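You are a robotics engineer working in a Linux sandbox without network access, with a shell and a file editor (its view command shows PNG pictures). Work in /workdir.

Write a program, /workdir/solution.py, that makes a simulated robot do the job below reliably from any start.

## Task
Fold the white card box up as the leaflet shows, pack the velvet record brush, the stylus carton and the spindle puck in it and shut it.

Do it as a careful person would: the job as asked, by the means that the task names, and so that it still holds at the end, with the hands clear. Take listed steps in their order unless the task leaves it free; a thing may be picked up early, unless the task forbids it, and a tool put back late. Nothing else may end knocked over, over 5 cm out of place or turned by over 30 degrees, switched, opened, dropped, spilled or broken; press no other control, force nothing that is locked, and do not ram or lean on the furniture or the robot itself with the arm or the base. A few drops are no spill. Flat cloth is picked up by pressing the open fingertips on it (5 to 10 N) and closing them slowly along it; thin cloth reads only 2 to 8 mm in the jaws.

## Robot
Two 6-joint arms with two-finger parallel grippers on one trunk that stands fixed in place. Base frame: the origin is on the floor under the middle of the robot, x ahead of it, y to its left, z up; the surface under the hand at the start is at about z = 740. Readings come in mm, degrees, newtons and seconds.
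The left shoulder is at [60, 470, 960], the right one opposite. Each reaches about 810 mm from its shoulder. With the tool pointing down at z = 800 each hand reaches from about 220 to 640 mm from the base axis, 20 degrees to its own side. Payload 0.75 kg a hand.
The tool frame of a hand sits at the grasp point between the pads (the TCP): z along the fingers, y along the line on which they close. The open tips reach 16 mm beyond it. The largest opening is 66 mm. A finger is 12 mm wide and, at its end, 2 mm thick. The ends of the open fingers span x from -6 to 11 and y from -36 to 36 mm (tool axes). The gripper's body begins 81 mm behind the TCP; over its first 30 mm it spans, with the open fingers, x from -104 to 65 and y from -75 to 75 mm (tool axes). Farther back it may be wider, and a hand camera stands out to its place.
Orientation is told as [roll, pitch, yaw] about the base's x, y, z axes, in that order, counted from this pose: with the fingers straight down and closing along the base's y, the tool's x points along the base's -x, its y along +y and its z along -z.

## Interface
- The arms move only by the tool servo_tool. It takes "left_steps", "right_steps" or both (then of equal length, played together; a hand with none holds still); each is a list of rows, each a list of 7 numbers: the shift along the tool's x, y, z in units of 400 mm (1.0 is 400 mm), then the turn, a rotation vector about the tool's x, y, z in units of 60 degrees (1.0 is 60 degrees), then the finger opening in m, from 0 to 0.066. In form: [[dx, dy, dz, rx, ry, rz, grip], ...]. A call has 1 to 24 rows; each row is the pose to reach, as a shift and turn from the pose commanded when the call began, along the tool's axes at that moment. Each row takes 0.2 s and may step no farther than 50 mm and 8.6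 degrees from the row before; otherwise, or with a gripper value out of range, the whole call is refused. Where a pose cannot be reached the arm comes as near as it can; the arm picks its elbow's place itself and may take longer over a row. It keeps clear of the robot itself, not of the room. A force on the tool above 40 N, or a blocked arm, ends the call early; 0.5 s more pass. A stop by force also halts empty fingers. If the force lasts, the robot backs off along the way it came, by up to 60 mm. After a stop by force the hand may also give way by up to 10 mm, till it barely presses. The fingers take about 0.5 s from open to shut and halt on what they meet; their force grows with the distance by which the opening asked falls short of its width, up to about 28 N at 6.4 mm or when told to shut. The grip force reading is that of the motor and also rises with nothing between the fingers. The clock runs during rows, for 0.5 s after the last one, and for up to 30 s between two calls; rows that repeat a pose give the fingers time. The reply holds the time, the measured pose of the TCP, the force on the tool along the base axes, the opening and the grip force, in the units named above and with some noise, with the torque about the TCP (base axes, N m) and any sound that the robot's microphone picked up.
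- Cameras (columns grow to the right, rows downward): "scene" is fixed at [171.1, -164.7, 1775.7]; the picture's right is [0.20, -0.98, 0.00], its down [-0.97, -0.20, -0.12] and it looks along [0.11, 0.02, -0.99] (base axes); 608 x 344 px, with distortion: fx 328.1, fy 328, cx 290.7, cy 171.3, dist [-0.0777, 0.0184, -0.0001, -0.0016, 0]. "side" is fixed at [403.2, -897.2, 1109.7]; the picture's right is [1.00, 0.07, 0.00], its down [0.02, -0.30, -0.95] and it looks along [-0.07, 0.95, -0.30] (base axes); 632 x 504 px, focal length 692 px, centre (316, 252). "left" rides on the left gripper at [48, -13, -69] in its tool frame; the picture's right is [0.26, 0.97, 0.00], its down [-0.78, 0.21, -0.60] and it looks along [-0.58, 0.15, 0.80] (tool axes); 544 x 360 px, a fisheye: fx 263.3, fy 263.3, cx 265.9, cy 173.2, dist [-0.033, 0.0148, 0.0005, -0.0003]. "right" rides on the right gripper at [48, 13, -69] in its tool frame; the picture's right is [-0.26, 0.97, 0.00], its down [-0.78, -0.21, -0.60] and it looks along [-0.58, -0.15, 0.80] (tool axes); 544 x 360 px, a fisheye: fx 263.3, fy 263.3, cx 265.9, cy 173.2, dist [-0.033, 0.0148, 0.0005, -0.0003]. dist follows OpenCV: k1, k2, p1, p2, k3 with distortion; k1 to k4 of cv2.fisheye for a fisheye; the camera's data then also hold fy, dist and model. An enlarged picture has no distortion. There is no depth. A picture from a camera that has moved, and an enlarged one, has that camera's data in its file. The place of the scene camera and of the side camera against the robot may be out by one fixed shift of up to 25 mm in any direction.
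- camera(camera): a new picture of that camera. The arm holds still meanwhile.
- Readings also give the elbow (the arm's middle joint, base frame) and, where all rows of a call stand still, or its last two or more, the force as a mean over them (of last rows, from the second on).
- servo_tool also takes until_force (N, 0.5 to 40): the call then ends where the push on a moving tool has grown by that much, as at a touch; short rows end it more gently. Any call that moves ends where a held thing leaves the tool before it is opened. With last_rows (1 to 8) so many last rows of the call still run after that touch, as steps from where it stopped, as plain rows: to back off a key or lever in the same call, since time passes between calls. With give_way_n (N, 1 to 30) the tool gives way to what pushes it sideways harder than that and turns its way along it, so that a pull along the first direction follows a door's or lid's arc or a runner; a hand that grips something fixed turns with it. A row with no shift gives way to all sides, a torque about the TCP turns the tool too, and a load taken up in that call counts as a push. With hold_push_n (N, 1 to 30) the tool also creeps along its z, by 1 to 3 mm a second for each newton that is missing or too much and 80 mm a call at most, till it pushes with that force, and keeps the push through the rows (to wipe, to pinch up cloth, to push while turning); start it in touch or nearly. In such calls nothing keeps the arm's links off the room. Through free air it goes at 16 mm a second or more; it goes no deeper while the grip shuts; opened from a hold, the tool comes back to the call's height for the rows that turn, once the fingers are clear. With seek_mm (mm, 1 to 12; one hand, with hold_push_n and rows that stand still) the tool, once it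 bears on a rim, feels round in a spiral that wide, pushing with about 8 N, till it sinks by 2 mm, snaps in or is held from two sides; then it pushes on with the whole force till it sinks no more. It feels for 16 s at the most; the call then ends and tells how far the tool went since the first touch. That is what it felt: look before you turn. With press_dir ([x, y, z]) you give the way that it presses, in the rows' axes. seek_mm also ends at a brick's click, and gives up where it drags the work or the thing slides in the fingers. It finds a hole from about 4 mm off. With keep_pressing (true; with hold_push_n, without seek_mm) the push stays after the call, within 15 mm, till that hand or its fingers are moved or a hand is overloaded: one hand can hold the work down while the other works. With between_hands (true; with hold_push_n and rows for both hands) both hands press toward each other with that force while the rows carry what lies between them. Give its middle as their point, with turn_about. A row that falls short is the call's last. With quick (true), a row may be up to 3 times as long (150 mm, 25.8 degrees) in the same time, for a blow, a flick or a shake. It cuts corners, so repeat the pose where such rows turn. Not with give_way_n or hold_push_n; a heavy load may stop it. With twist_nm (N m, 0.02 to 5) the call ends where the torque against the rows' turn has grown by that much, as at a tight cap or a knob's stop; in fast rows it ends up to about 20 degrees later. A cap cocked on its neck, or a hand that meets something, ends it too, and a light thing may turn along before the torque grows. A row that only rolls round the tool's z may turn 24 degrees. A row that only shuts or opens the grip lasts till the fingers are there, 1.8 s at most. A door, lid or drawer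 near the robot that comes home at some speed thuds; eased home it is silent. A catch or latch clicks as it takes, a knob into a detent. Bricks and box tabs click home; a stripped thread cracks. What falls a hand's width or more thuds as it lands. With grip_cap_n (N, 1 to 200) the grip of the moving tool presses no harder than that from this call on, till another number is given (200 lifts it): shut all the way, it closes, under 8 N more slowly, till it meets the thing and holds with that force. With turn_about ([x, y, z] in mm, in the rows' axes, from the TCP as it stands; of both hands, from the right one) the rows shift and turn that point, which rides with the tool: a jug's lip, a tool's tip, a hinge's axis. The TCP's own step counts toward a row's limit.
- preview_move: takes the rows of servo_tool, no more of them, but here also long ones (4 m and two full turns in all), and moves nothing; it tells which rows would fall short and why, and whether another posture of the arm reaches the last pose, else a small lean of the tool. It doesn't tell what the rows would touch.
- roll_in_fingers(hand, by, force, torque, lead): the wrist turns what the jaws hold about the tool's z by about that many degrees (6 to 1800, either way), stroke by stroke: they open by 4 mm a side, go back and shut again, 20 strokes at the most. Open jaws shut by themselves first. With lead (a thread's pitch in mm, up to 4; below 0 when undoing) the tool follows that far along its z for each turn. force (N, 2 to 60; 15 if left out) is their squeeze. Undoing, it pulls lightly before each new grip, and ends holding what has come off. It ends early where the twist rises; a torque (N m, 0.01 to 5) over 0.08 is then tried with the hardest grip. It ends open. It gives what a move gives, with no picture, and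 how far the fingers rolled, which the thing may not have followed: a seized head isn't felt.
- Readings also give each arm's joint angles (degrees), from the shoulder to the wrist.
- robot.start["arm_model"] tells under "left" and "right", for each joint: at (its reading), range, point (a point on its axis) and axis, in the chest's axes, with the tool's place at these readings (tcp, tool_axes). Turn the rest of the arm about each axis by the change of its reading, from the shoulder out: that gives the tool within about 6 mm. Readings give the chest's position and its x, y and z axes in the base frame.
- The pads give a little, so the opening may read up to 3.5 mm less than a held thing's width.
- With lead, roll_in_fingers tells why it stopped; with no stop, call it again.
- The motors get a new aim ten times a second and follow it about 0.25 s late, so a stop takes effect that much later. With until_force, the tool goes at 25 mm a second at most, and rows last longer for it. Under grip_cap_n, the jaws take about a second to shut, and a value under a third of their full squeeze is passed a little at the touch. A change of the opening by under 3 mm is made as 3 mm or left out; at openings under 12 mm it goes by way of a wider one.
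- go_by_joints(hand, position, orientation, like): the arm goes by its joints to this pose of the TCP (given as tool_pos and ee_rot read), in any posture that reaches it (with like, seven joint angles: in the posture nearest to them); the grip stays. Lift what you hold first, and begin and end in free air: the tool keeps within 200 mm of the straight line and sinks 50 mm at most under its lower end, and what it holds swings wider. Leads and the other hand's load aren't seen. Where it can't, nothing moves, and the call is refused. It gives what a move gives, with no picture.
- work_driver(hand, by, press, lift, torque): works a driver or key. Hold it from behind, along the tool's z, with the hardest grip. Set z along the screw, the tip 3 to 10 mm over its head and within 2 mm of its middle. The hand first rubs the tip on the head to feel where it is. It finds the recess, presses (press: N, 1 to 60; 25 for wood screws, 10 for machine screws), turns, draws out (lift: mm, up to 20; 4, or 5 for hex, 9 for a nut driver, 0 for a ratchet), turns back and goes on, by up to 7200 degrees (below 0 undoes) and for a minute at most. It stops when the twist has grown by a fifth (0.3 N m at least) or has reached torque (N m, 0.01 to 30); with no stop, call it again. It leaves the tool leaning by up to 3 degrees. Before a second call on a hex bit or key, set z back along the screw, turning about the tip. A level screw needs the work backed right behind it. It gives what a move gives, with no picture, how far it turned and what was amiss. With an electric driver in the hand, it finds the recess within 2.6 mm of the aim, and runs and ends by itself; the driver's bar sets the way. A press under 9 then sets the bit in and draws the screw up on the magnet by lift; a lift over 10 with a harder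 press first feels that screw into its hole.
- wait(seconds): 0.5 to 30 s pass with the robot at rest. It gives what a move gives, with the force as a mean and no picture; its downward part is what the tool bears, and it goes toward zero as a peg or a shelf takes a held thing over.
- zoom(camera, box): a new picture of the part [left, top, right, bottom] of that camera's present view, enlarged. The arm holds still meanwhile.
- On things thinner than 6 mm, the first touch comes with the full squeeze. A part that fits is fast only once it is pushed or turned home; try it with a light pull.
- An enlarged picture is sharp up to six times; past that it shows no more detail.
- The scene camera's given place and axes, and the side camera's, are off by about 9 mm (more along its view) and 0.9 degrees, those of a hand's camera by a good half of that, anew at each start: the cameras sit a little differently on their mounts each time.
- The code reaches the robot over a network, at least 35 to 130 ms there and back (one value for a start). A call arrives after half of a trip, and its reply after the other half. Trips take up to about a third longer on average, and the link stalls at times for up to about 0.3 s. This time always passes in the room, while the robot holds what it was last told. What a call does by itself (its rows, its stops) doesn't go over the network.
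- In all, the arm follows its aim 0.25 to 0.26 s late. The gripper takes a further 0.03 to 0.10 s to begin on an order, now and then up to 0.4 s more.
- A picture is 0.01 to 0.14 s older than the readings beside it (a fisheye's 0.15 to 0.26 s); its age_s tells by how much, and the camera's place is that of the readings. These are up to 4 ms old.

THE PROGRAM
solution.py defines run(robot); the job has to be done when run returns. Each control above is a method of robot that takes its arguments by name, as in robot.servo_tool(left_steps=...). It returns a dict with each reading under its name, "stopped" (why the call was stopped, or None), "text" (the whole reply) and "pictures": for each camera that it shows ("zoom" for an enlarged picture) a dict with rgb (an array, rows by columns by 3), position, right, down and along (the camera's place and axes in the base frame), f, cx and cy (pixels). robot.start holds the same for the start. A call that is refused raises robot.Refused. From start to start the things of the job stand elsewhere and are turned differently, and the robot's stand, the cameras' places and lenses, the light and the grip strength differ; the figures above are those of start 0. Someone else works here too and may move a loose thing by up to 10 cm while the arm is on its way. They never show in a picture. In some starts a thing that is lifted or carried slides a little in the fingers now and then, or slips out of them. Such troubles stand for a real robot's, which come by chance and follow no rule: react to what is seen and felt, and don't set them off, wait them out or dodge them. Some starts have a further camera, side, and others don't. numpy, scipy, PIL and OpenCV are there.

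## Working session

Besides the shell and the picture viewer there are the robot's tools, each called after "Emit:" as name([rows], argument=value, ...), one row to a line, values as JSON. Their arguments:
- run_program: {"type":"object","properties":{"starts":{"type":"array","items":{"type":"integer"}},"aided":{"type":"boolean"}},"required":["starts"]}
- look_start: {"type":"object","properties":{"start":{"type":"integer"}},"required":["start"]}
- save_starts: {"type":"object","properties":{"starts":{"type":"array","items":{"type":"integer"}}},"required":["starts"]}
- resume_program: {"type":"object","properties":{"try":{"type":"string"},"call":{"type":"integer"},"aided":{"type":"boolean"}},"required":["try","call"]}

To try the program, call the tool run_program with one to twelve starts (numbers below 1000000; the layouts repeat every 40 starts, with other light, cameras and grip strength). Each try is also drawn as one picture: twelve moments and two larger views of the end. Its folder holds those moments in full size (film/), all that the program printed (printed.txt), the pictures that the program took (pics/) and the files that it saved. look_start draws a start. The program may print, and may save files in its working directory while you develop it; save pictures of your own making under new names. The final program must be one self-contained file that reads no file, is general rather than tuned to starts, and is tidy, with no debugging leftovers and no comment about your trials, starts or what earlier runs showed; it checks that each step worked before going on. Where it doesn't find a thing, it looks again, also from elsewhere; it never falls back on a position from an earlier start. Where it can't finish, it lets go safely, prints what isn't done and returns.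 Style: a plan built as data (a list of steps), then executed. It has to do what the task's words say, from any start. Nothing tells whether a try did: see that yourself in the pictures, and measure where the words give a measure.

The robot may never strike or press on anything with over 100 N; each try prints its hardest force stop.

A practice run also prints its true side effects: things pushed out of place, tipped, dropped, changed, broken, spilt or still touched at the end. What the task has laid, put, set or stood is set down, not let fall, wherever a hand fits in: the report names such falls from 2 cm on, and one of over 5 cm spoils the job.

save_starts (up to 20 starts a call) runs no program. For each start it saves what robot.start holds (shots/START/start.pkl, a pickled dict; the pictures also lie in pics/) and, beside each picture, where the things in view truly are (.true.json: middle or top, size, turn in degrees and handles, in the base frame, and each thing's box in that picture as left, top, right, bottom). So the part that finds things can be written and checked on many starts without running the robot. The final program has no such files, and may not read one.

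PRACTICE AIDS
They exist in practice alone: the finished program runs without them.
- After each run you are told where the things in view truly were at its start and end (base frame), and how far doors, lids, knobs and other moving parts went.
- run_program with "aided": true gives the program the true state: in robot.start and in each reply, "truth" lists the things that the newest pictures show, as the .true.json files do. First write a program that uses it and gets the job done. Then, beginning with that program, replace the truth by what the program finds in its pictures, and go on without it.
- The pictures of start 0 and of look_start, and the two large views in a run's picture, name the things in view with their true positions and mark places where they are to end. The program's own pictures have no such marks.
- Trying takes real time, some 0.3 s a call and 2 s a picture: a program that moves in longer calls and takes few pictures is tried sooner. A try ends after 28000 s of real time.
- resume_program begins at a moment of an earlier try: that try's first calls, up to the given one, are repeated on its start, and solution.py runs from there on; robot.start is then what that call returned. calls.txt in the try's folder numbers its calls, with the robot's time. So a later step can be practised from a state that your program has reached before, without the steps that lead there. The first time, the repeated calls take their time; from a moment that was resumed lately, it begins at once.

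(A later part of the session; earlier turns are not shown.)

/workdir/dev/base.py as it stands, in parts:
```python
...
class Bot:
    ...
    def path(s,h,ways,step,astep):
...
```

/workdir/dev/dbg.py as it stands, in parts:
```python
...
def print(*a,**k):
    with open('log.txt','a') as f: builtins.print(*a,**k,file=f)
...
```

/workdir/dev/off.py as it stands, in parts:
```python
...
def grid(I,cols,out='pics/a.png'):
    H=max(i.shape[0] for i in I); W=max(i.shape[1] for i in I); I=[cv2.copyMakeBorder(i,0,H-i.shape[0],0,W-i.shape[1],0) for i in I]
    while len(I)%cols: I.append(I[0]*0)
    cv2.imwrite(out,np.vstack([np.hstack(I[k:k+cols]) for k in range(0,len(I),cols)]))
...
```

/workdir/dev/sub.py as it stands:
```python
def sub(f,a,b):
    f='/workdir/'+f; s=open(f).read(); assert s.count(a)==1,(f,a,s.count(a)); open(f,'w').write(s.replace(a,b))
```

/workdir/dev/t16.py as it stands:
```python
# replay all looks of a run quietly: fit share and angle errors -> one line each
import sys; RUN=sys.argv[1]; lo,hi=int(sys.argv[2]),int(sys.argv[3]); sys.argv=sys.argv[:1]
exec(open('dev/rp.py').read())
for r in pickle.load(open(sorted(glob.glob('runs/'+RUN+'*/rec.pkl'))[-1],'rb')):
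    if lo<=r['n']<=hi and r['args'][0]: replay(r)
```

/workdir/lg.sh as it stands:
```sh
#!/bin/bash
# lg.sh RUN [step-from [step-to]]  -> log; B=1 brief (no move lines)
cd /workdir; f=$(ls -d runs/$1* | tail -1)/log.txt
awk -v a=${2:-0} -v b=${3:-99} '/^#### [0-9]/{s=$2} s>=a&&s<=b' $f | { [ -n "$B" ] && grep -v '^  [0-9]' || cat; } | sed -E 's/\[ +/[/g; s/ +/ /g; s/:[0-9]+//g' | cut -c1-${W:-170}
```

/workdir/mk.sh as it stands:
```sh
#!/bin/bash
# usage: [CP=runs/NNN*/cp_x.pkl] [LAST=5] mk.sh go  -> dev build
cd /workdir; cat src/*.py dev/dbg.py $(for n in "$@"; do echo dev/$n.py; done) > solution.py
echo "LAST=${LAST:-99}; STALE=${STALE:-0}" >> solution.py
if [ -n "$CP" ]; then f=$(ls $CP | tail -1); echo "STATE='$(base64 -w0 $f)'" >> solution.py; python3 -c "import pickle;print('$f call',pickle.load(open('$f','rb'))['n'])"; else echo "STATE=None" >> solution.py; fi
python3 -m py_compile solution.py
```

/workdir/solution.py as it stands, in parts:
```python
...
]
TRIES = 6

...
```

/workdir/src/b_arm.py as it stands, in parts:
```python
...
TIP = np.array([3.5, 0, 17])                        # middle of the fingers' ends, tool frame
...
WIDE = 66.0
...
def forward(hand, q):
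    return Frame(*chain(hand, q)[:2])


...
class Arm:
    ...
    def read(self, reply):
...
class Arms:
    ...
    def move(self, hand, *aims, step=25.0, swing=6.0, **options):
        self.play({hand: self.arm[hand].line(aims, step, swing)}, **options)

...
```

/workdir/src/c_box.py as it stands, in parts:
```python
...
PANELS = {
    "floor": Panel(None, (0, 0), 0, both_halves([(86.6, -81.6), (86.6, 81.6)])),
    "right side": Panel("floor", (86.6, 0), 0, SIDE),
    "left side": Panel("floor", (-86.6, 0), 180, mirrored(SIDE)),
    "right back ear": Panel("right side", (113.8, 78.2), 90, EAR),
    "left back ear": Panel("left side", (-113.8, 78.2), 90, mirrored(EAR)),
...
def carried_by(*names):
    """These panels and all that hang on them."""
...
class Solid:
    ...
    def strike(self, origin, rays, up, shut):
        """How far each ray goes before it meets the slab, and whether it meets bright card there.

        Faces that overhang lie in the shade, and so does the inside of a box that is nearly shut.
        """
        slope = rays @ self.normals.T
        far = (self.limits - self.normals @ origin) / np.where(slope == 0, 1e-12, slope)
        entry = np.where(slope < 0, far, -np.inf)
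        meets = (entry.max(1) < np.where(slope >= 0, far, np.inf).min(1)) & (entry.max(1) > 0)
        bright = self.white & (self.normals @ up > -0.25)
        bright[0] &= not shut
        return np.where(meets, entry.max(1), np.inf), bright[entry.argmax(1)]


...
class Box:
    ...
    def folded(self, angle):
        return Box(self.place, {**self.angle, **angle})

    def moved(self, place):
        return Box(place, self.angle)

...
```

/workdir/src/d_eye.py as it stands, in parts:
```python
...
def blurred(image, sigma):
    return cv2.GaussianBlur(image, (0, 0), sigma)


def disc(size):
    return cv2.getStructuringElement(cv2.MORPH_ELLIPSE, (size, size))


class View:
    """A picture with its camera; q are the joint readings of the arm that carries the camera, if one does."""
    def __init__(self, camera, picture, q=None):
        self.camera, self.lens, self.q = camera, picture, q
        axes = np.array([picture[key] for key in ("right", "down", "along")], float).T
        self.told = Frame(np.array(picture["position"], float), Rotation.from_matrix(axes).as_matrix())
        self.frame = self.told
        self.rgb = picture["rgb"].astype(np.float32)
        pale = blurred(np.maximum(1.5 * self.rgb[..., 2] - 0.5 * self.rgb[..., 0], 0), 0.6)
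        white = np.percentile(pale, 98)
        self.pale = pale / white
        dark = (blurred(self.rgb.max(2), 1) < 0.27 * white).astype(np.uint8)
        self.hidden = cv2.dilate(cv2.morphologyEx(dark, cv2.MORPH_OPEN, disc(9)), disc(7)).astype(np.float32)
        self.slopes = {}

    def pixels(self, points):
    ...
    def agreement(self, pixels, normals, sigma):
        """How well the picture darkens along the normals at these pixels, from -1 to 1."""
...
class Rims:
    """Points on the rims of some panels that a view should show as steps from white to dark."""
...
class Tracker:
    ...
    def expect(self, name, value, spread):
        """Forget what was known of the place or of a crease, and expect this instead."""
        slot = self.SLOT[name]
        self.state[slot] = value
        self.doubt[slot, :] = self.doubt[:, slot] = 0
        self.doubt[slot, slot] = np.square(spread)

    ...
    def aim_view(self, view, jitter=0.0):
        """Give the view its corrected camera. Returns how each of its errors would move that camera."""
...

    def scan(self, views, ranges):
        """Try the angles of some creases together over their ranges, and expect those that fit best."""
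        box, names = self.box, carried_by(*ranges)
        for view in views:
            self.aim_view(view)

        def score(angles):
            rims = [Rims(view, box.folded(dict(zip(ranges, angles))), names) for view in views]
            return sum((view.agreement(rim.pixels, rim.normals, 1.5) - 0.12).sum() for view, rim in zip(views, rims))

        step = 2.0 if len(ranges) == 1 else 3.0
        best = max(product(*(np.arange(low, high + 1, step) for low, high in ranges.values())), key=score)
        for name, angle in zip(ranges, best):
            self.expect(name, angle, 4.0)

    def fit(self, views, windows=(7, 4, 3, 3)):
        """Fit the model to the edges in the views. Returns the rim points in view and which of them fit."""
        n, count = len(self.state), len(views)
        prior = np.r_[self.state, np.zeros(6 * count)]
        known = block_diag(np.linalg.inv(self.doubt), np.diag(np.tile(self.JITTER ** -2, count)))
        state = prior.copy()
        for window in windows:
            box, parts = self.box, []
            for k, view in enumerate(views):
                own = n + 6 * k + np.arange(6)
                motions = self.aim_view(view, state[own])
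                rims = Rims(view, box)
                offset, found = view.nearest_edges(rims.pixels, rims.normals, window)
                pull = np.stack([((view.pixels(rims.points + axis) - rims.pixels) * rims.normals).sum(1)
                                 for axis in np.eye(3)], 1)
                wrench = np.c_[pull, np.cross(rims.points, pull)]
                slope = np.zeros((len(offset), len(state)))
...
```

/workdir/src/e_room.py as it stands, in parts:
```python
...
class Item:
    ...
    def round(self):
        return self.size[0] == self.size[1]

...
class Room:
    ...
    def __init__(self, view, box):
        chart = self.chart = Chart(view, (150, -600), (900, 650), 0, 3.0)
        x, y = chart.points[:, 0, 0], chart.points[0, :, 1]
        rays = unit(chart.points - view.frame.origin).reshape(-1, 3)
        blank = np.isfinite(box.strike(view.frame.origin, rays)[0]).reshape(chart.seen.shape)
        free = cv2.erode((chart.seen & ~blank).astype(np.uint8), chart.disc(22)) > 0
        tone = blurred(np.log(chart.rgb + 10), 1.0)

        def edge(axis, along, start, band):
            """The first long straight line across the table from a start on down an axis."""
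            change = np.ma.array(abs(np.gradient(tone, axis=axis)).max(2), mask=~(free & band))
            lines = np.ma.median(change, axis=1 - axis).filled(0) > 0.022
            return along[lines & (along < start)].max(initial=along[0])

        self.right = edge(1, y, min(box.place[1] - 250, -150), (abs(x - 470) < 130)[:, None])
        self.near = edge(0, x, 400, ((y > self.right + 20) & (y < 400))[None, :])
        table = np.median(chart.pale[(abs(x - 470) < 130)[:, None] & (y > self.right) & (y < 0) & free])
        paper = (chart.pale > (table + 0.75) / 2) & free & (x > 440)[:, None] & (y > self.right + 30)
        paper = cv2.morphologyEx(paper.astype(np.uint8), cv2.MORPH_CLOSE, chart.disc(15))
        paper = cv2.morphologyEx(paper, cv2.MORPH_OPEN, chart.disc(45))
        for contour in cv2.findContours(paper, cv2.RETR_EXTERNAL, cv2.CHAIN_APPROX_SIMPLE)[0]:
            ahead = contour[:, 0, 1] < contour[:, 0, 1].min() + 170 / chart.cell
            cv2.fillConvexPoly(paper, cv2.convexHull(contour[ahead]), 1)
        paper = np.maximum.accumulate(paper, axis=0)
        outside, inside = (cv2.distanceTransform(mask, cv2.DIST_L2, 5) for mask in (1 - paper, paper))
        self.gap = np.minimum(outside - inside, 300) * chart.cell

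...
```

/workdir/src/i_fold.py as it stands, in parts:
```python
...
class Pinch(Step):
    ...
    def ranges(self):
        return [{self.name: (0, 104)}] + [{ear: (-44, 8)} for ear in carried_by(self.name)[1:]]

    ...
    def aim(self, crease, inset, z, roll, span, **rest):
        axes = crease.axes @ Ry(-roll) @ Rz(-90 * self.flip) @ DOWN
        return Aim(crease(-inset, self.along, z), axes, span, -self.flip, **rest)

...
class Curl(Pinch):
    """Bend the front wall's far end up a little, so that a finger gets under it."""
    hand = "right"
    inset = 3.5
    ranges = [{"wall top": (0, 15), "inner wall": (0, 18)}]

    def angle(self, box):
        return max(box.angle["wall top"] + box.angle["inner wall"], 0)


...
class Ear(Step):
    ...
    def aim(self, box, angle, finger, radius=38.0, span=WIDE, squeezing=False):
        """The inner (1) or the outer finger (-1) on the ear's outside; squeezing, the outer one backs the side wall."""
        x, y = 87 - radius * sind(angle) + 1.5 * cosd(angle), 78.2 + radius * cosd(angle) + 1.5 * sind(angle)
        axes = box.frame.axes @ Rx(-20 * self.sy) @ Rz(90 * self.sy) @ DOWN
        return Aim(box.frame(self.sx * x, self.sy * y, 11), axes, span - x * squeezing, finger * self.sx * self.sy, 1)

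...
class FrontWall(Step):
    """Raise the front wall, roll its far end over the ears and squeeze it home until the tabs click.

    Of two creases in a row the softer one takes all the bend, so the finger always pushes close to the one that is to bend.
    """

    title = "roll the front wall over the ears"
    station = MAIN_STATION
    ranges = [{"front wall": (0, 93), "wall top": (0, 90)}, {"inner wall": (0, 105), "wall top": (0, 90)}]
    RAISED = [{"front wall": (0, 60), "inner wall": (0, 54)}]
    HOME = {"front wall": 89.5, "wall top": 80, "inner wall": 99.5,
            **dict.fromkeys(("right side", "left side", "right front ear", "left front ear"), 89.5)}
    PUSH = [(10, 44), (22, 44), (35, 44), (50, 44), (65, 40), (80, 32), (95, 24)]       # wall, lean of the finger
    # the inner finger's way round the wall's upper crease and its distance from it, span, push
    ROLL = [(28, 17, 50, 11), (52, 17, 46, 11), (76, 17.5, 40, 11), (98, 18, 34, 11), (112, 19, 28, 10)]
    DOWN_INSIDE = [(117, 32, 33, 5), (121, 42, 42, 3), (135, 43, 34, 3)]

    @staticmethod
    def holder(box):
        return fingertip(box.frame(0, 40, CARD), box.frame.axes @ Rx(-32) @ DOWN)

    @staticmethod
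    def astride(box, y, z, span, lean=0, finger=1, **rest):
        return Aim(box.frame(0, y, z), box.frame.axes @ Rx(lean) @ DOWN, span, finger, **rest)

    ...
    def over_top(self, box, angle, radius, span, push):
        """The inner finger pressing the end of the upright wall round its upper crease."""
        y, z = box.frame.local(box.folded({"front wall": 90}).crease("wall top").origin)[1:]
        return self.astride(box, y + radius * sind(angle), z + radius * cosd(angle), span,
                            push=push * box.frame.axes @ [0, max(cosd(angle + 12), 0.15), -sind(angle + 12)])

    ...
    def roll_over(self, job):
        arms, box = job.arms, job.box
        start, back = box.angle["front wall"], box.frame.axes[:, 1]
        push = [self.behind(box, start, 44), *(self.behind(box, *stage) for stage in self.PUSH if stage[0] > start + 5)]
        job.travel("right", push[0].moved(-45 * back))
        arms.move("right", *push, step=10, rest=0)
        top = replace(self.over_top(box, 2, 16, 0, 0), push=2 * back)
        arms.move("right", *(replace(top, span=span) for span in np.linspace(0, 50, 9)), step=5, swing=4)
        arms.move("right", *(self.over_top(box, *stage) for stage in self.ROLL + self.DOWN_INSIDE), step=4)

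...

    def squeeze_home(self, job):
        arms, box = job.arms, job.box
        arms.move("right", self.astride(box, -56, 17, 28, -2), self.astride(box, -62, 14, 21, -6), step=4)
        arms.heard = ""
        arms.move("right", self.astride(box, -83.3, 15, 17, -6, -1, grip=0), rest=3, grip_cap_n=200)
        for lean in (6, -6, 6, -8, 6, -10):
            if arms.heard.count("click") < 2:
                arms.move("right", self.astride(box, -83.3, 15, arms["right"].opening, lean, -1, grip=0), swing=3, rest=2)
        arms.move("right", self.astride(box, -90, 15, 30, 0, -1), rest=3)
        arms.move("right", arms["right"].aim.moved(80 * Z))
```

View /workdir/pics/a.png

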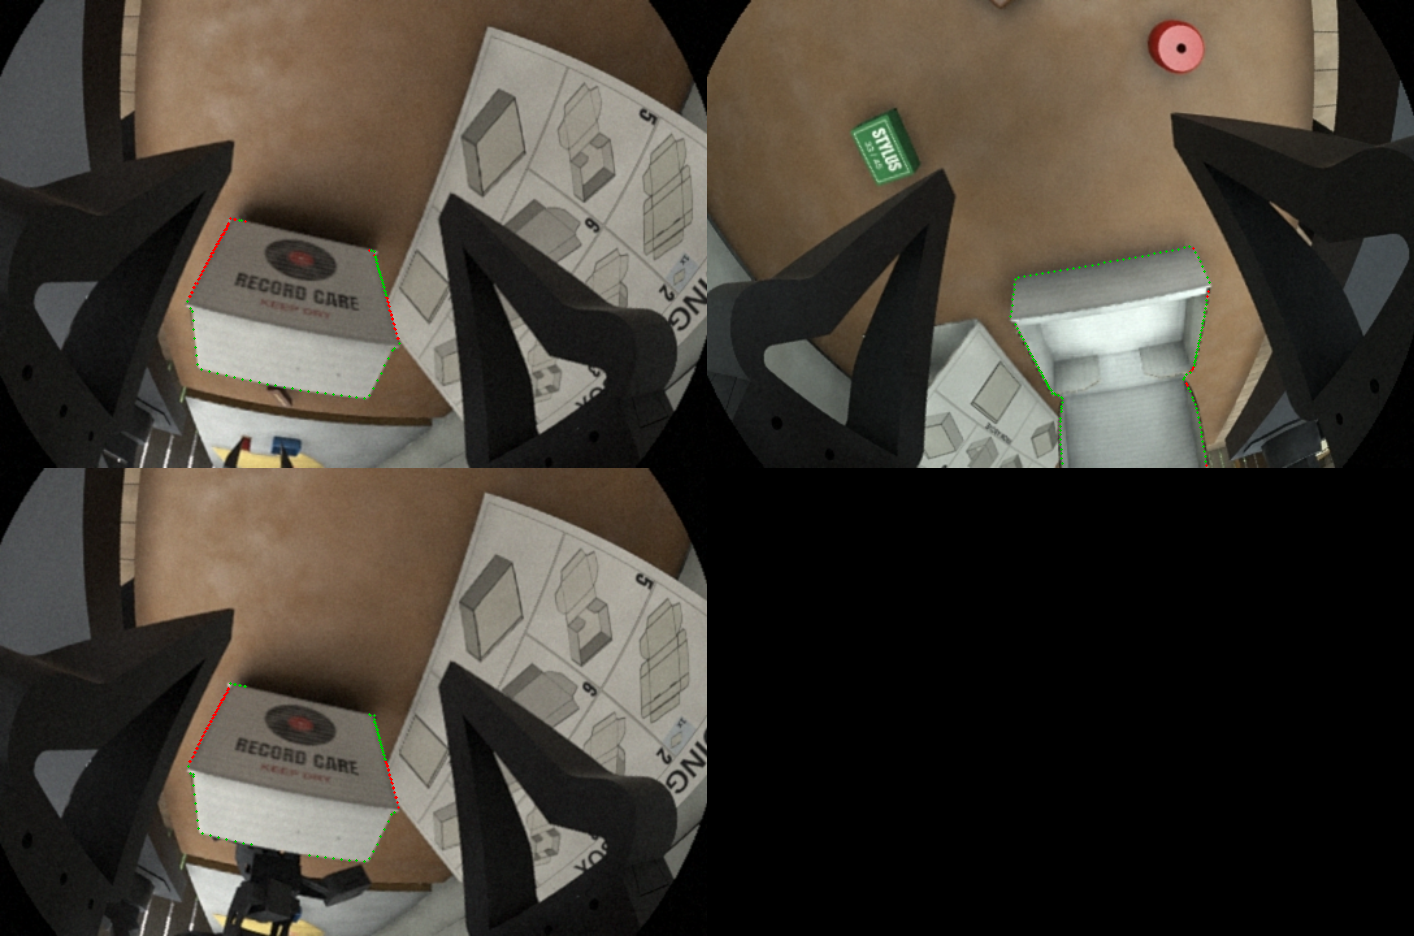

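View /workdir/pics/c.png

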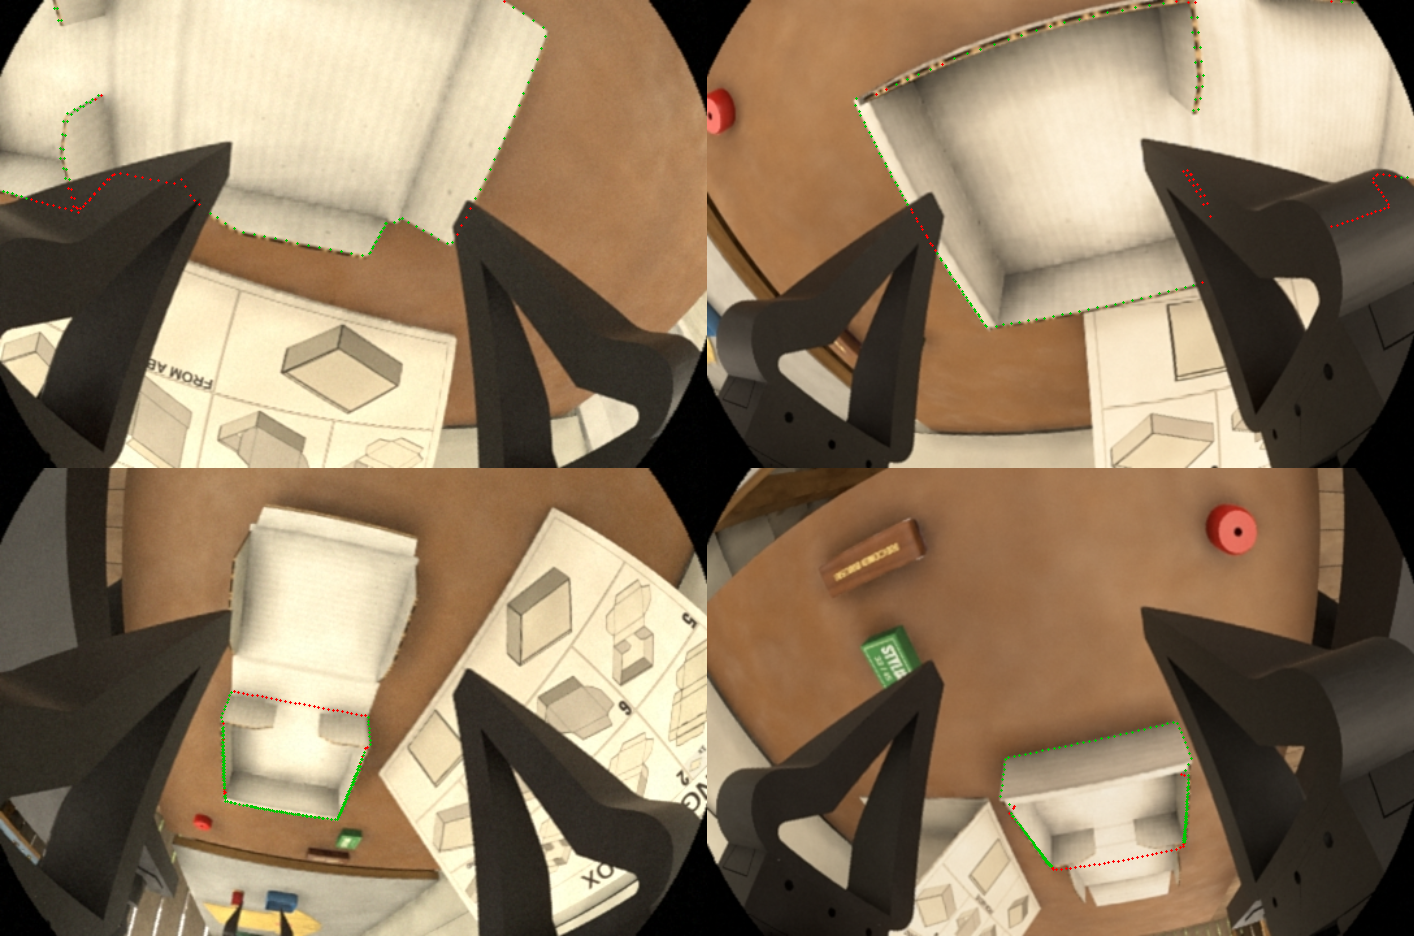

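```bash
cd /workdir && cat > /tmp/t.py <<'E'
exec(open('dev/off.py').read())
for f in sorted(glob.glob('runs/083*/rec.pkl')+glob.glob('runs/078*/rec.pkl')+glob.glob('runs/063*/rec.pkl')+glob.glob('runs/062*/rec.pkl')):
    rec=pickle.load(open(f,'rb')); S={'left':[], 'right':[]}
    for r in rec:
        for cam,lens,q in r['views']:
            if cam=='scene': continue
            rgb=cv2.GaussianBlur(lens['rgb'].astype(np.float32),(0,0),1); pale=np.maximum(1.5*rgb[...,2]-.5*rgb[...,0],0); w=np.percentile(pale,98)
            W=rgb[pale>=w].mean(0); bal=(rgb/W).max(2)
            p=(slice(150,185),slice(45,110)) if cam=='left' else (slice(125,165),slice(430,500))
            S[cam].append((np.percentile(rgb.max(2)[p]/w,70),np.percentile(bal[p],70),np.percentile(rgb.max(2)[p],70),*W))
    print(f[5:-8].ljust(12),*[f"{c[0]}: old {np.percentile(np.array(s)[:,0],[50,90])} bal {np.percentile(np.array(s)[:,1],[50,90])} abs {np.percentile(np.array(s)[:,2],[50,90]).round()} W{np.median(np.array(s)[:,3:],0).round()}" for c,s in S.items()])
E
python3 /tmp/t.py; grep -n "hidden\|\.sees(\|\.shows(" src/*.py | grep -v d_eye
```

```text
062_start1   l: old [0.24 0.32] bal [0.17 0.22] abs [40. 49.] W[229. 204. 182.] r: old [0.21 0.24] bal [0.14 0.16] abs [34. 39.] W[232. 209. 187.]
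062_start3   l: old [0.21 0.23] bal [0.18 0.2 ] abs [46. 49.] W[238. 227. 217.] r: old [0.19 0.22] bal [0.18 0.2 ] abs [45. 52.] W[248. 247. 238.]
062_start6   l: old [0.23 0.25] bal [0.21 0.25] abs [53. 63.] W[254. 254. 252.] r: old [0.25 0.41] bal [0.22 0.35] abs [54. 83.] W[236. 235. 225.]
063_start0   l: old [0.21 0.22] bal [0.16 0.17] abs [37. 43.] W[251. 242. 213.] r: old [0.31 0.61] bal [0.22 0.6 ] abs [ 56. 154.] W[254. 254. 240.]
063_start2   l: old [0.19 0.2 ] bal [0.17 0.18] abs [41. 46.] W[249. 245. 232.] r: old [0.19 0.2 ] bal [0.17 0.19] abs [44. 49.] W[254. 254. 246.]
063_start3   l: old [0.22 0.24] bal [0.17 0.19] abs [40. 48.] W[238. 222. 202.] r: old [0.19 0.21] bal [0.16 0.19] abs [41. 47.] W[253. 250. 238.]
063_start4   l: old [0.3  0.35] bal [0.21 0.26] abs [54. 65.] W[254. 242. 213.] r: old [0.22 0.28] bal [0.17 0.22] abs [38. 48.] W[225. 214. 197.]
063_start5   l: old [0.17 0.19] bal [0.17 0.2 ] abs [43. 50.] W[252. 255. 255.] r: old [0.23 0.3 ] bal [0.23 0.3 ] abs [59. 76.] W[254. 254. 255.]
063_start7   l: old [0.22 0.26] bal [0.19 0.22] abs [35. 41.] W[187. 182. 172.] r: old [0.26 0.73] bal [0.26 0.74] abs [ 64. 181.] W[247. 252. 251.]
078_start0   l: old [0.19 0.22] bal [0.15 0.17] abs [35. 42.] W[250. 241. 212.] r: old [0.28 0.86] bal [0.22 0.77] abs [ 56. 196.] W[254. 254. 238.]
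078_start12  l: old [0.17 0.2 ] bal [0.17 0.2 ] abs [42. 50.] W[255. 255. 255.] r: old [0.17 0.18] bal [0.15 0.16] abs [36. 42.] W[249. 243. 236.]
078_start2   l: old [0.18 0.2 ] bal [0.16 0.18] abs [38. 45.] W[246. 241. 227.] r: old [0.19 0.21] bal [0.17 0.2 ] abs [43. 50.] W[254. 254. 245.]
078_start9   l: old [0.21 0.25] bal [0.21 0.23] abs [51. 57.] W[254. 252. 248.] r: old [0.22 0.25] bal [0.21 0.23] abs [53. 57.] W[251. 250. 247.]
083_start11  l: old [0.24 0.27] bal [0.2  0.23] abs [50. 58.] W[255. 255. 234.] r: old [0.26 0.78] bal [0.19 0.57] abs [ 49. 145.] W[254. 246. 217.]
083_start13  l: old [0.19 0.26] bal [0.19 0.23] abs [47. 56.] W[254. 254. 249.] r: old [0.16 0.18] bal [0.16 0.18] abs [39. 45.] W[247. 253. 253.]
083_start16  l: old [0.27 0.32] bal [0.23 0.27] abs [58. 68.] W[254. 254. 226.] r: old [0.29 0.46] bal [0.22 0.38] abs [55. 92.] W[245. 234. 213.]
083_start17  l: old [0.16 0.19] bal [0.13 0.16] abs [31. 37.] W[236. 230. 211.] r: old [0.21 0.28] bal [0.17 0.22] abs [39. 51.] W[238. 233. 217.]
083_start3   l: old [0.21 0.24] bal [0.17 0.19] abs [41. 48.] W[241. 226. 211.] r: old [0.19 0.22] bal [0.17 0.19] abs [42. 48.] W[251. 248. 236.]
083_start8   l: old [0.17 0.19] bal [0.16 0.17] abs [35. 41.] W[225. 224. 217.] r: old [0.12 0.14] bal [0.12 0.14] abs [27. 33.] W[229. 241. 236.]
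```

```bash
cd /workdir && python3 - <<'E'
import sys; sys.path.insert(0,'dev')
from sub import sub
sub('src/d_eye.py','''        dark = (blurred(self.rgb.max(2), 1) < 0.27 * white).astype(np.uint8)
        self.hidden = cv2.dilate(cv2.morphologyEx(dark, cv2.MORPH_OPEN, disc(9)), disc(7)).astype(np.float32)
        self.slopes = {}
''','''        dark = (blurred(self.rgb.max(2), 1) < (0.27 + 0.17 * self.near_fingers()) * white).astype(np.uint8)
        self.hidden = cv2.dilate(cv2.morphologyEx(dark, cv2.MORPH_OPEN, disc(9)), disc(7)).astype(np.float32)
        self.slopes = {}

    def near_fingers(self):
        """The part of the picture in which the open fingers of the camera's own hand may lie."""
        mask = np.zeros(self.rgb.shape[:2], np.uint8)
        for side in (1, -1) * (self.q is not None):
            finger = [TIP + [x, side * (WIDE / 2 + y), -back] for back in range(0, 80, 4)
                      for x in np.linspace(-5 - 0.58 * back, 5 + 0.31 * back, 5) for y in (0, 0.2 * back, 1.3 + 0.45 * back)]
            pixels = self.pixels(forward(self.camera, self.q)(finger))
            cv2.fillConvexPoly(mask, cv2.convexHull(pixels[pixels[:, 0] > -999].astype(np.int32)), 1)
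        return cv2.dilate(mask, disc(37))
''')
sub('src/c_box.py','self.normals @ up > -0.25','self.normals @ up > -0.1')
E
cat > /tmp/t.py <<'E'
exec(open('dev/off.py').read()); I=[]
for f,k in (('083_start16',-22),('083_start11',30),('063_start5',40),('063_start4',25),('063_start7',25),('083_start8',-3)):
    rec=[r for r in pickle.load(open(f'runs/{f}/rec.pkl','rb')) if len(r['views'])==2]
    for v in rec[k%len(rec)]['views']:
        V=View(*v); o=V.rgb.astype(np.uint8)[:,:,::-1].copy()
        for m,c in ((V.near_fingers(),(255,0,0)),(V.hidden.astype(np.uint8),(0,0,255))): cv2.drawContours(o,cv2.findContours(m,cv2.RETR_LIST,1)[0],-1,c,2)
        I.append(cv2.resize(o,None,fx=.65,fy=.65))
grid(I,4)
E
python3 /tmp/t.py
```

```text
(no output)
```

View /workdir/pics/a.png

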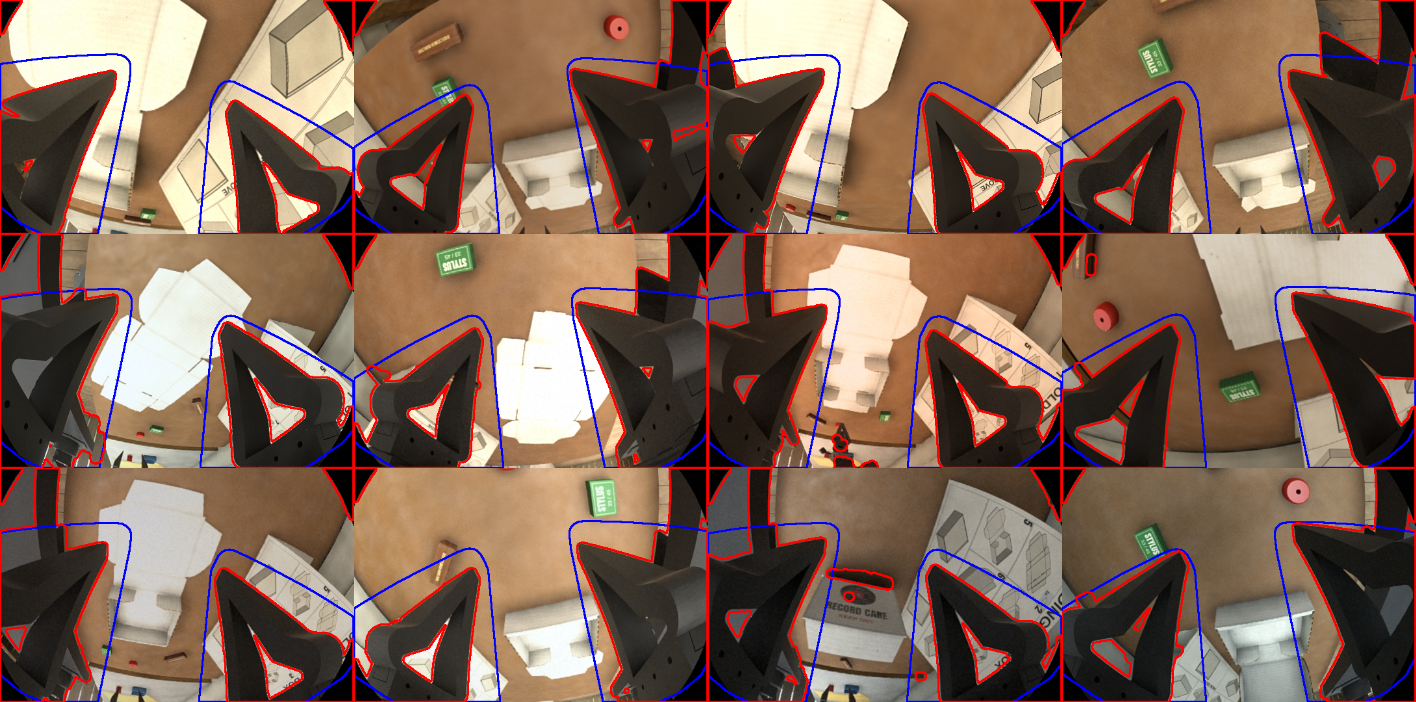

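```bash
cd /workdir && python3 - <<'E'
import sys; sys.path.insert(0,'dev')
from sub import sub
sub('src/d_eye.py','disc(37)','disc(45)')
s=open('src/d_eye.py').read(); a=s.index('    def scan(self'); b=s.index('    def fit(self')
s=s[:a]+'''    def scan(self, views, ranges):
        """Try the angles of some creases together over their ranges, and expect those that fit best."""
        box, names = self.box, carried_by(*ranges)
        for view in views:
            self.aim_view(view)

        def folds(angles):
            """The two creases round the narrow wall top cannot be told apart, and are tried as one."""
            folds = dict(zip(ranges, angles))
            return {**folds, "inner wall": folds["wall top"]} if "wall top" in folds else folds

        def score(angles, names, cell=1):
            """How much edge the panels explain; the rims within one cell of a picture count as one."""
            total = 0.0
            for view in views:
                rims = Rims(view, box.folded(folds(angles)), names)
                _, cells, counts = np.unique((rims.pixels // cell) @ [1, 4096], return_inverse=True, return_counts=True)
                total += ((view.agreement(rims.pixels, rims.normals, 1.5) - 0.12) / counts[cells]).sum()
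            return total

        step = 2.0 if len(ranges) == 1 else 3.0
        grid = product(*(np.arange(low, high + 1, step / (1 + (name == "wall top"))) for name, (low, high) in ranges.items()))
        rivals = []
        for angles in sorted(grid, key=lambda angles: -score(angles, names)):
            if len(rivals) < 5 and all(abs(np.subtract(angles, rival)).max() > 14 for rival in rivals):
                rivals.append(angles)
        rivals.append([np.clip(box.angle[name], *limits) for name, limits in ranges.items()])
        for name, angle in folds(max(rivals, key=lambda angles: score(angles, PANELS, 8))).items():
            self.expect(name, angle, 4.0)

'''+s[b:]
open('src/d_eye.py','w').write(s)
sub('src/i_fold.py','''    ranges = [{"wall top": (0, 15), "inner wall": (0, 18)}]''','''    ranges = [{"wall top": (0, 18)}]''')
sub('src/i_fold.py','''    ranges = [{"front wall": (0, 93), "wall top": (0, 90)}, {"inner wall": (0, 105), "wall top": (0, 90)}]
    RAISED = [{"front wall": (0, 60), "inner wall": (0, 54)}]''','''    ranges = [{"front wall": (0, 90), "wall top": (0, 90)}]
    RAISED = [{"front wall": (0, 60), "wall top": (0, 27)}]''')
sub('src/i_fold.py','''    ROLL = [(28, 17, 50, 11), (52, 17, 46, 11), (76, 17.5, 40, 11), (98, 18, 34, 11), (112, 19, 28, 10)]''','''    ROLL = [(28, 16, 50, 12), (52, 16, 46, 12), (76, 16.5, 40, 13), (98, 17, 34, 15), (112, 17.5, 28, 17)]''')
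sub('src/i_fold.py','self.over_top(box, 2, 16, 0, 0)','self.over_top(box, 2, 14, 0, 0)')
sub('src/i_fold.py','''        arms.move("right", *(self.over_top(box, *stage) for stage in self.ROLL + self.DOWN_INSIDE), step=4)''','''        arms.move("right", *(self.over_top(box, *stage) for stage in self.ROLL), step=4, rest=4)
        arms.move("right", *(self.over_top(box, *stage) for stage in self.DOWN_INSIDE), step=4)''')
s=open('src/i_fold.py').read(); a=s.index('    def squeeze_home(self')
s=s[:a]+'''    def squeeze_home(self, job):
        """Squeeze the doubled wall and rock the hand: one way lifts the tabs over the floor, the other drives them in."""
        arms, box = job.arms, job.box

        def squeezing(lean, span, grip=0):
            return self.astride(box, -83.3, 15, span, lean, -1, grip=grip)

        arms.move("right", self.astride(box, -56, 17, 28, -2), self.astride(box, -62, 14, 21, -6), step=4)
        arms.heard = ""
        arms.move("right", squeezing(-6, 17), rest=3, grip_cap_n=200)
        for stroke in range(5):
            if stroke and arms["right"].opening < 11:
                arms.move("right", squeezing(-6, 13, 13), squeezing(7, 13, 13), swing=4)
            for lean in (7, -7):
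                arms.move("right", squeezing(lean, arms["right"].opening), swing=3, rest=3)
            if arms.heard.count("click") > 1:
                break
        arms.move("right", self.astride(box, -90, 15, 30, 0, -1), rest=3)
        arms.move("right", arms["right"].aim.moved(80 * Z))
'''
open('src/i_fold.py','w').write(s)
E
export OMP_NUM_THREADS=1; python3 dev/t16.py 083_start13 380 470 > /tmp/a.txt & python3 dev/t16.py 083_start16 550 570 > /tmp/b.txt; python3 dev/rp.py 083_start8 613,622,646;  python3 dev/rp.py 083_start16 554; wait; cat /tmp/a.txt /tmp/b.txt | cut -c1-170
```

```text
613 True 202/238 1.2s [400.26  -2.49  -1.84] WT=80(+5,0/0) IW=100(-6,0/0) LID=33(+2,30/30)
622 True 67/67 0.7s [399.32  -2.35  -2.06] WT=80(+5,0/0) IW=100(-6,0/0)
646 True 69/69 0.6s [399.79  -2.71  -2.05] WT=80(+5,0/0) IW=100(-6,0/0)
554 True 194/203 0.7s [414.18   6.03   1.24]
387 True 168/198 4.1s [408.22  13.6    1.14] WT=0(+3,0/0) IW=20(-4,32/32)
414 True 503/583 65.2s [408.12  13.45   1.14] RBE=92(+1,13/26) FW=58(-6,30/32) WT=52(-9,28/56) IW=54(+15,51/52)
417 True 396/434 35.8s [409.07  13.36   1.26] WT=54(-12,55/55) IW=56(+13,37/37)
421 True 502/584 65.3s [408.02  13.27   1.14] FW=58(-6,30/33) WT=52(-9,28/56) IW=53(+15,51/52)
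433 True 511/587 64.7s [403.78  22.56   1.1 ] FW=58(-6,31/33) WT=52(-10,28/56) IW=53(+15,51/52)
444 True 514/586 64.6s [399.26  31.74   1.  ] FW=58(-6,30/31) WT=52(-10,28/56) IW=53(+15,52/54)
561 True 419/466 28.0s [415.09   6.62   1.29]
564 True 346/408 16.4s [416.47   6.05   1.5 ] RBE=92(+1,15/29)
568 True 416/466 28.1s [414.99   6.6    1.29]
570 True 412/464 28.0s [415.12   6.7    1.3 ] FW=89(+0,40/71)
```

```bash
cd /workdir && W=150 ./lg.sh 083_start13 11 11 | sed -n 43,64p; CP='runs/083_start13/cp_10.pkl' LAST=11 ./mk.sh go split; sed -i 's/^TRIES = 6/TRIES = 1/' solution.py
```

```text
 422 travel<watch r [-1.8 -268.4 149.5] e [3.6 1.6 -0.5] F [5 3 0] o66.0/0.2 
 424 travel<hover l [0.3 38.6 121. ] e [0.3 -1.4 1. ] F [-6 6 2] o65.8/0.0 
* 426 look<approach l+r ok 319/376 at [408.6 13.3 1. ] d[-0.4 -1.7 -1. ] FW=58(-7~0.7) WT=60(-18~2.6) IW=42(+27~2.8)
 427 travel<press l [-0.6 39.3 8.2] e [-0.6 -0.7 -0.8] F [-6 6 6] o0.0/26.2 
 428 press<hold_down l [-0. 38.7 3.3] e [-0. -1.3 0.3] F [7 -7 23] o0.0/25.3 
* 429 look<do r FAIL 134/194 at [408.6 13.3 1. ] d[-0.4 -1.7 -1. ] FW=58(-7~0.7) WT=60(-18~2.6) IW=42(+27~2.8)
While trying to roll the front wall over the ears: the box is not seen where it should be
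 430 withdraw<recover l [1.2 55.2 98.5] e [1.3 0.6 -1.5] F [-1 -1 -7] o0.0/25.9 box=(405,24,742,2,0)
 431 travel<watch l [4.7 310.1 245.6] e [-1. 0.2 0.6] F [10 -5 1] o65.9/0.1 
* 433 look<look_again l+r ok 503/595 at [403.9 22.5 1.1] d[-1.1 -1.5 -0.9] FW=58(-6~0.6) WT=38(+5~3.6) IW=105(-37~3.9)
 434 travel<watch r [-3.1 -269.1 150.4] e [2.3 0.9 0.4] F [-7 -5 0] o66.0/0.0 
 435 travel<hover l [-0.6 40.2 120.3] e [-0.6 0.2 0.3] F [-7 7 2] o65.9/0.0 
* 437 look<approach l+r ok 338/455 at [404.7 22.2 1.1] d[-0.3 -1.8 -0.9] FW=58(-6~0.6) WT=36(+6~3.4) IW=105(-36~4.1)
 438 travel<press l [0.2 39. 10.1] e [0.2 -1. 1.1] F [-3 3 5] o0.0/24.9 
 439 press<hold_down l [-0.3 40. 3.1] e [-0.3 0. 0.1] F [2 -1 24] o0.0/24.7 
* 440 look<do r FAIL 161/242 at [404.7 22.2 1.1] d[-0.3 -1.8 -0.9] FW=58(-6~0.6) WT=36(+6~3.4) IW=105(-36~4.1)
While trying to roll the front wall over the ears: the box is not seen where it should be
 441 withdraw<recover l [0.4 57.3 98.9] e [0.8 1.3 -1.1] F [-1 -1 -7] o0.0/25.0 box=(400,33,742,2,0)
 442 travel<watch l [4.2 311.5 244.3] e [-1.7 1.5 -0.7] F [7 -4 -2] o65.9/0.0 
* 444 look<look_again l+r ok 501/571 at [399.4 30.9 1. ] d[-0.6 -2.1 -1. ] FW=56(-5~0.8) WT=5(+37~3.0) IW=103(-35~2.7)
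 445 travel<watch r [-2.4 -269.5 148.6] e [2.4 0.5 -1.4] F [1 -1 1] o66.0/0.0 
 446 travel<hover l [0.7 39.9 121.3] e [0.7 -0.1 1.3] F [-7 6 2] o65.9/0.1 
runs/083_start13/cp_10.pkl call 371
```

Emit:
resume_program(try="083_start13", call=371, aided=true)

```text
start 13: the program ran to its end; ended at 977 s after 67 calls; force stops 0; side effects: none; picture: runs/084_start13/film.png
truly, at the start (base frame, mm): white card box middle [264.0, 130.0, 741.0], turned -29.0 degrees; velvet record brush middle [351.0, -274.0, 750.0], turned 14.0 degrees; white card box inside top [265.0, 131.0, 743.0], turned -29.0 degrees; stylus carton middle [291.0, -150.0, 749.0], turned 78.0 degrees; spindle puck middle [468.0, -55.0, 748.0], turned -162.0 degrees; white card box front wall middle [211.0, 35.0, 741.0], turned to -0.0 degrees (shut 90.0, open 0.0); white card box right side middle [363.0, 74.0, 741.0], turned to -0.0 degrees (shut 90.0, open 0.0); white card box right front ear middle [310.0, -19.0, 741.0], turned to -0.0 degrees (shut 90.0, open 0.0); white card box wall top middle [197.0, 9.0, 741.0], turned to -0.0 degrees (shut 90.0, open 0.0); white card box inner wall middle [183.0, -17.0, 741.0], turned to -0.0 degrees (shut 90.0, open 0.0); white card box back wall middle [317.0, 224.0, 741.0], turned to -0.0 degrees (shut 90.0, open 0.0); white card box left side middle [166.0, 185.0, 741.0], turned to -0.0 degrees (shut 90.0, open 0.0); white card box right back ear middle [415.0, 168.0, 741.0], turned to 0.0 degrees (shut 90.0, open 0.0); white card box left back ear middle [218.0, 279.0, 741.0], turned to 0.0 degrees (shut 90.0, open 0.0); white card box lid middle [367.0, 314.0, 741.0], turned to 0.0 degrees (shut 90.0, open 0.0); white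 card box right lid wing middle [459.0, 267.0, 741.0], turned to 0.0 degrees (shut 90.0, open 0.0)
truly, at the end (base frame, mm): white card box middle [409.0, 17.0, 742.0], turned 2.0 degrees; velvet record brush middle [301.0, -282.0, 750.0], turned 91.0 degrees; white card box inside top [409.0, 18.0, 743.0], turned 2.0 degrees; stylus carton middle [393.0, -346.0, 749.0], turned 91.0 degrees; spindle puck middle [556.0, -191.0, 748.0], turned -162.0 degrees; white card box wall top middle [412.0, -62.0, 795.0], turned to 79.8 degrees (shut 90.0, open 0.0); white card box front wall middle [412.0, -65.0, 768.0], turned to 89.6 degrees (shut 90.0, open 0.0); white card box inner wall middle [412.0, -58.0, 770.0], turned to 99.3 degrees (shut 90.0, open 0.0); white card box right front ear middle [469.0, -60.0, 768.0], turned to 89.6 degrees (shut 90.0, open 0.0); white card box lid flap middle [399.0, 326.0, 742.0], turned to 0.0 degrees (shut 90.0, open 0.0); white card box lid middle [402.0, 228.0, 741.0], turned to -0.0 degrees (shut 90.0, open 0.0); white card box right lid wing middle [504.0, 234.0, 742.0], turned to 0.7 degrees (shut 90.0, open 0.0); white card box left lid wing middle [300.0, 228.0, 742.0], turned to 0.1 degrees (shut 90.0, open 0.0); white card box left side middle [323.0, 14.0, 768.0], turned to 90.2 degrees (shut 90.0, open 0.0); white card box right side middle [496.0, 19.0, 768.0], turned to 90.2 degrees (shut 90.0, open 0.0); white card box back wall middle [406.0, 125.0, 742.0], turned to 0.0 degrees (shut 90.0, open 0.0)
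truly, parts that move: white card box front wall turns from 90 (shut) to 0 (open) degrees: -0 at the start, -0.1 to 92.1 on the way, 89.6 at the end; white card box right side turns from 90 (shut) to 0 (open) degrees: -0 at the start, -0 to 149.9 on the way, 90.2 at the end; white card box right front ear turns from 90 (shut) to 0 (open) degrees: -0 at the start, -34.3 to 162.6 on the way, 89.6 at the end; white card box wall top turns from 90 (shut) to 0 (open) degrees: -0 at the start, -1.3 to 97.7 on the way, 79.8 at the end; white card box inner wall turns from 90 (shut) to 0 (open) degrees: -0 at the start, -0 to 111 on the way, 99.3 at the end; white card box back wall turns from 90 (shut) to 0 (open) degrees: -0 at the start, -0.1 to 0.1 on the way, 0 at the end; white card box left side turns from 90 (shut) to 0 (open) degrees: -0 at the start, -0 to 147.1 on the way, 90.2 at the end; white card box right back ear turns from 90 (shut) to 0 (open) degrees: 0 at the start, -34.7 to 168.8 on the way, 93 at the end
```

```bash
cd /workdir && W=150 ./lg.sh 084_start13 | tail -n +29
```

```text
* 402 look<lift r ok 167/200 at [407.8 14.2 1.1] d[-0.2 -1.8 -0.9] FW=45(+1~1.2) WT=10(-6~3.0) IW=11(+5~2.9)
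 404 travel<roll_over r [1.2 -160.2 31.7] e [1.2 0.5 0.7] F [-5 -2 4] o0.0/22.7 
 405 roll_over<do r [1. -133.3 31.2] e [1. 0.5 0.2] F [-6 -4 4] o0.0/22.8 
 406 roll_over<do r [2. -114.8 33.8] e [2. -2. -0.3] F [1 -2 -5] o0.0/22.8 FW=51.8
 407 roll_over<do r [1.9 -99.1 42.6] e [1.9 -1.3 -0.5] F [-1 -3 -5] o0.0/22.6 FW=71.5
 408 roll_over<do r [3.1 -84.8 46.8] e [3.1 -4.2 0.3] F [-9 -11 4] o0.0/22.3 FW=90.5
 409 roll_over<do r [2.7 -85.5 54.4] e [2.7 -4.6 -3.2] F [-8 -13 -1] o0.0/22.9 
 410 roll_over<do r [2.3 -81.3 69.6] e [2.3 -0.1 0.9] F [-10 -14 1] o0.0/23.4 WT=6.0
 411 roll_over<do r [2.6 -81. 70.2] e [2.6 0.2 1.5] F [12 11 -1] o18.1/0.1 IW=18.7 WT=7.0 RFE=94.4 LFE=94.5
 412 roll_over<do r [2.7 -80.8 70.8] e [2.7 0.3 2.1] F [10 10 -2] o37.4/0.0 RFE=93.3 LFE=93.4
 413 roll_over<do r [2.6 -81.2 70.9] e [2.6 -0.1 2.2] F [11 9 -2] o49.7/0.0 RFE=91.5 LFE=91.5
 414 roll_over<do r [2.6 -72.9 67.6] e [2.6 -1.4 0.9] F [-6 -15 7] o49.0/0.0 IW=30.6 WT=22.1 FW=92.1 RFE=113.5 LFE=113.8 RS=84.4 LS=84.4
 415 roll_over<do r [2.2 -68.1 59.1] e [2.2 -2.5 0.4] F [-3 -8 11] o39.8/0.2 WT=59.3 FW=91.0 RFE=98.4 LFE=98.5
 416 roll_over<do r [2.7 -67.8 57.7] e [2.7 -2.7 7.4] F [-13 -20 22] o32.0/0.1 IW=32.1 WT=63.4 RFE=97.2 LFE=97.2
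 417 roll_over<do r [2.5 -67.7 57.3] e [2.5 -2.3 9.1] F [-8 -13 22] o26.7/0.0 WT=65.9 RS=85.7 LS=85.7
 418 roll_over<do r [2.3 -56.3 45.9] e [2.3 -0.2 3.8] F [1 0 8] o30.6/0.2 IW=45.8 WT=75.4 RFE=94.0 LFE=94.0 RS=87.7 LS=87.7
 419 roll_over<do r [0.6 -46.7 37.7] e [0.6 1.4 2.3] F [-8 -9 5] o38.7/0.2 IW=41.8 WT=81.9
 420 roll_over<do r [-0.2 -47.4 30.1] e [-0.2 2. 2.9] F [0 0 5] o36.9/0.0 WT=90.3 RFE=92.1 LFE=92.3 RS=89.3 LS=89.3
 421 roll_over<do r [0.1 -50.1 25.6] e [0.1 1.1 1.3] F [3 3 6] o34.3/1.6 IW=43.4 WT=96.3 FW=90.0
 422 squeeze_home<do r [0.7 -55.9 22.4] e [0.7 0.1 5.4] F [-11 -13 7] o28.2/4.2 IW=51.6 WT=97.7 LFE=91.3 RS=90.2 LS=90.2
 423 squeeze_home<do r [1.5 -61.2 20.7] e [1.5 0.8 6.7] F [-12 -16 9] o23.1/13.5 IW=60.6 RFE=91.1
 424 squeeze_home<do r [1.5 -84.1 23.1] e [1.5 -0.8 8.1] F [6 7 2] o21.3/26.0 IW=71.2 WT=89.4
 425 squeeze_home<do r [2.3 -82.7 22.5] e [2.3 0.6 7.5] F [4 0 7] o8.6/27.6 box=(409,17,741,2,0) IW=110.5 WT=69.6 RFE=89.9 LFE=89.9
 426 squeeze_home<do r [2.5 -82.6 21.9] e [2.5 0.7 6.9] F [5 1 6] o9.0/33.0 
 427 squeeze_home<do r [2.3 -82.9 22. ] e [2.3 0.4 7. ] F [-13 -18 10] o8.3/33.0 IW=102.0 WT=78.4
!! heard click, click
 428 squeeze_home<do r [2.9 -83.6 22. ] e [2.9 -0.3 7. ] F [-12 -18 8] o9.1/32.8 IW=100.4 WT=80.0
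 429 squeeze_home<do r [0.3 -89. 15.1] e [0.3 1. 0.1] F [11 12 -4] o30.0/0.1 IW=99.3
 430 squeeze_home<do r [1.5 -90.2 75.3] e [1.5 -0.2 0.3] F [0 0 -6] o30.0/0.1 
 431 squeeze_home<do r [1.4 -90.4 96.1] e [1.4 -0.4 1.1] F [-1 0 -5] o30.0/0.2 
 432 let_go<do l [-0.2 40.7 26.5] e [-1.1 1.6 -1.8] F [5 -5 -7] o0.0/25.1 
 434 travel<watch l [4.8 313.1 243.8] e [-1. 3.2 -1.2] F [6 -3 -3] o65.9/0.0 
 436 travel<watch r [-4.9 -268.6 150.2] e [0.2 1.3 0.2] F [9 7 0] o66.0/0.1 
* 438 look<do l+r ok 453/519 at [408. 14.5 1.4] d[-1. -2.5 -0.6]
```

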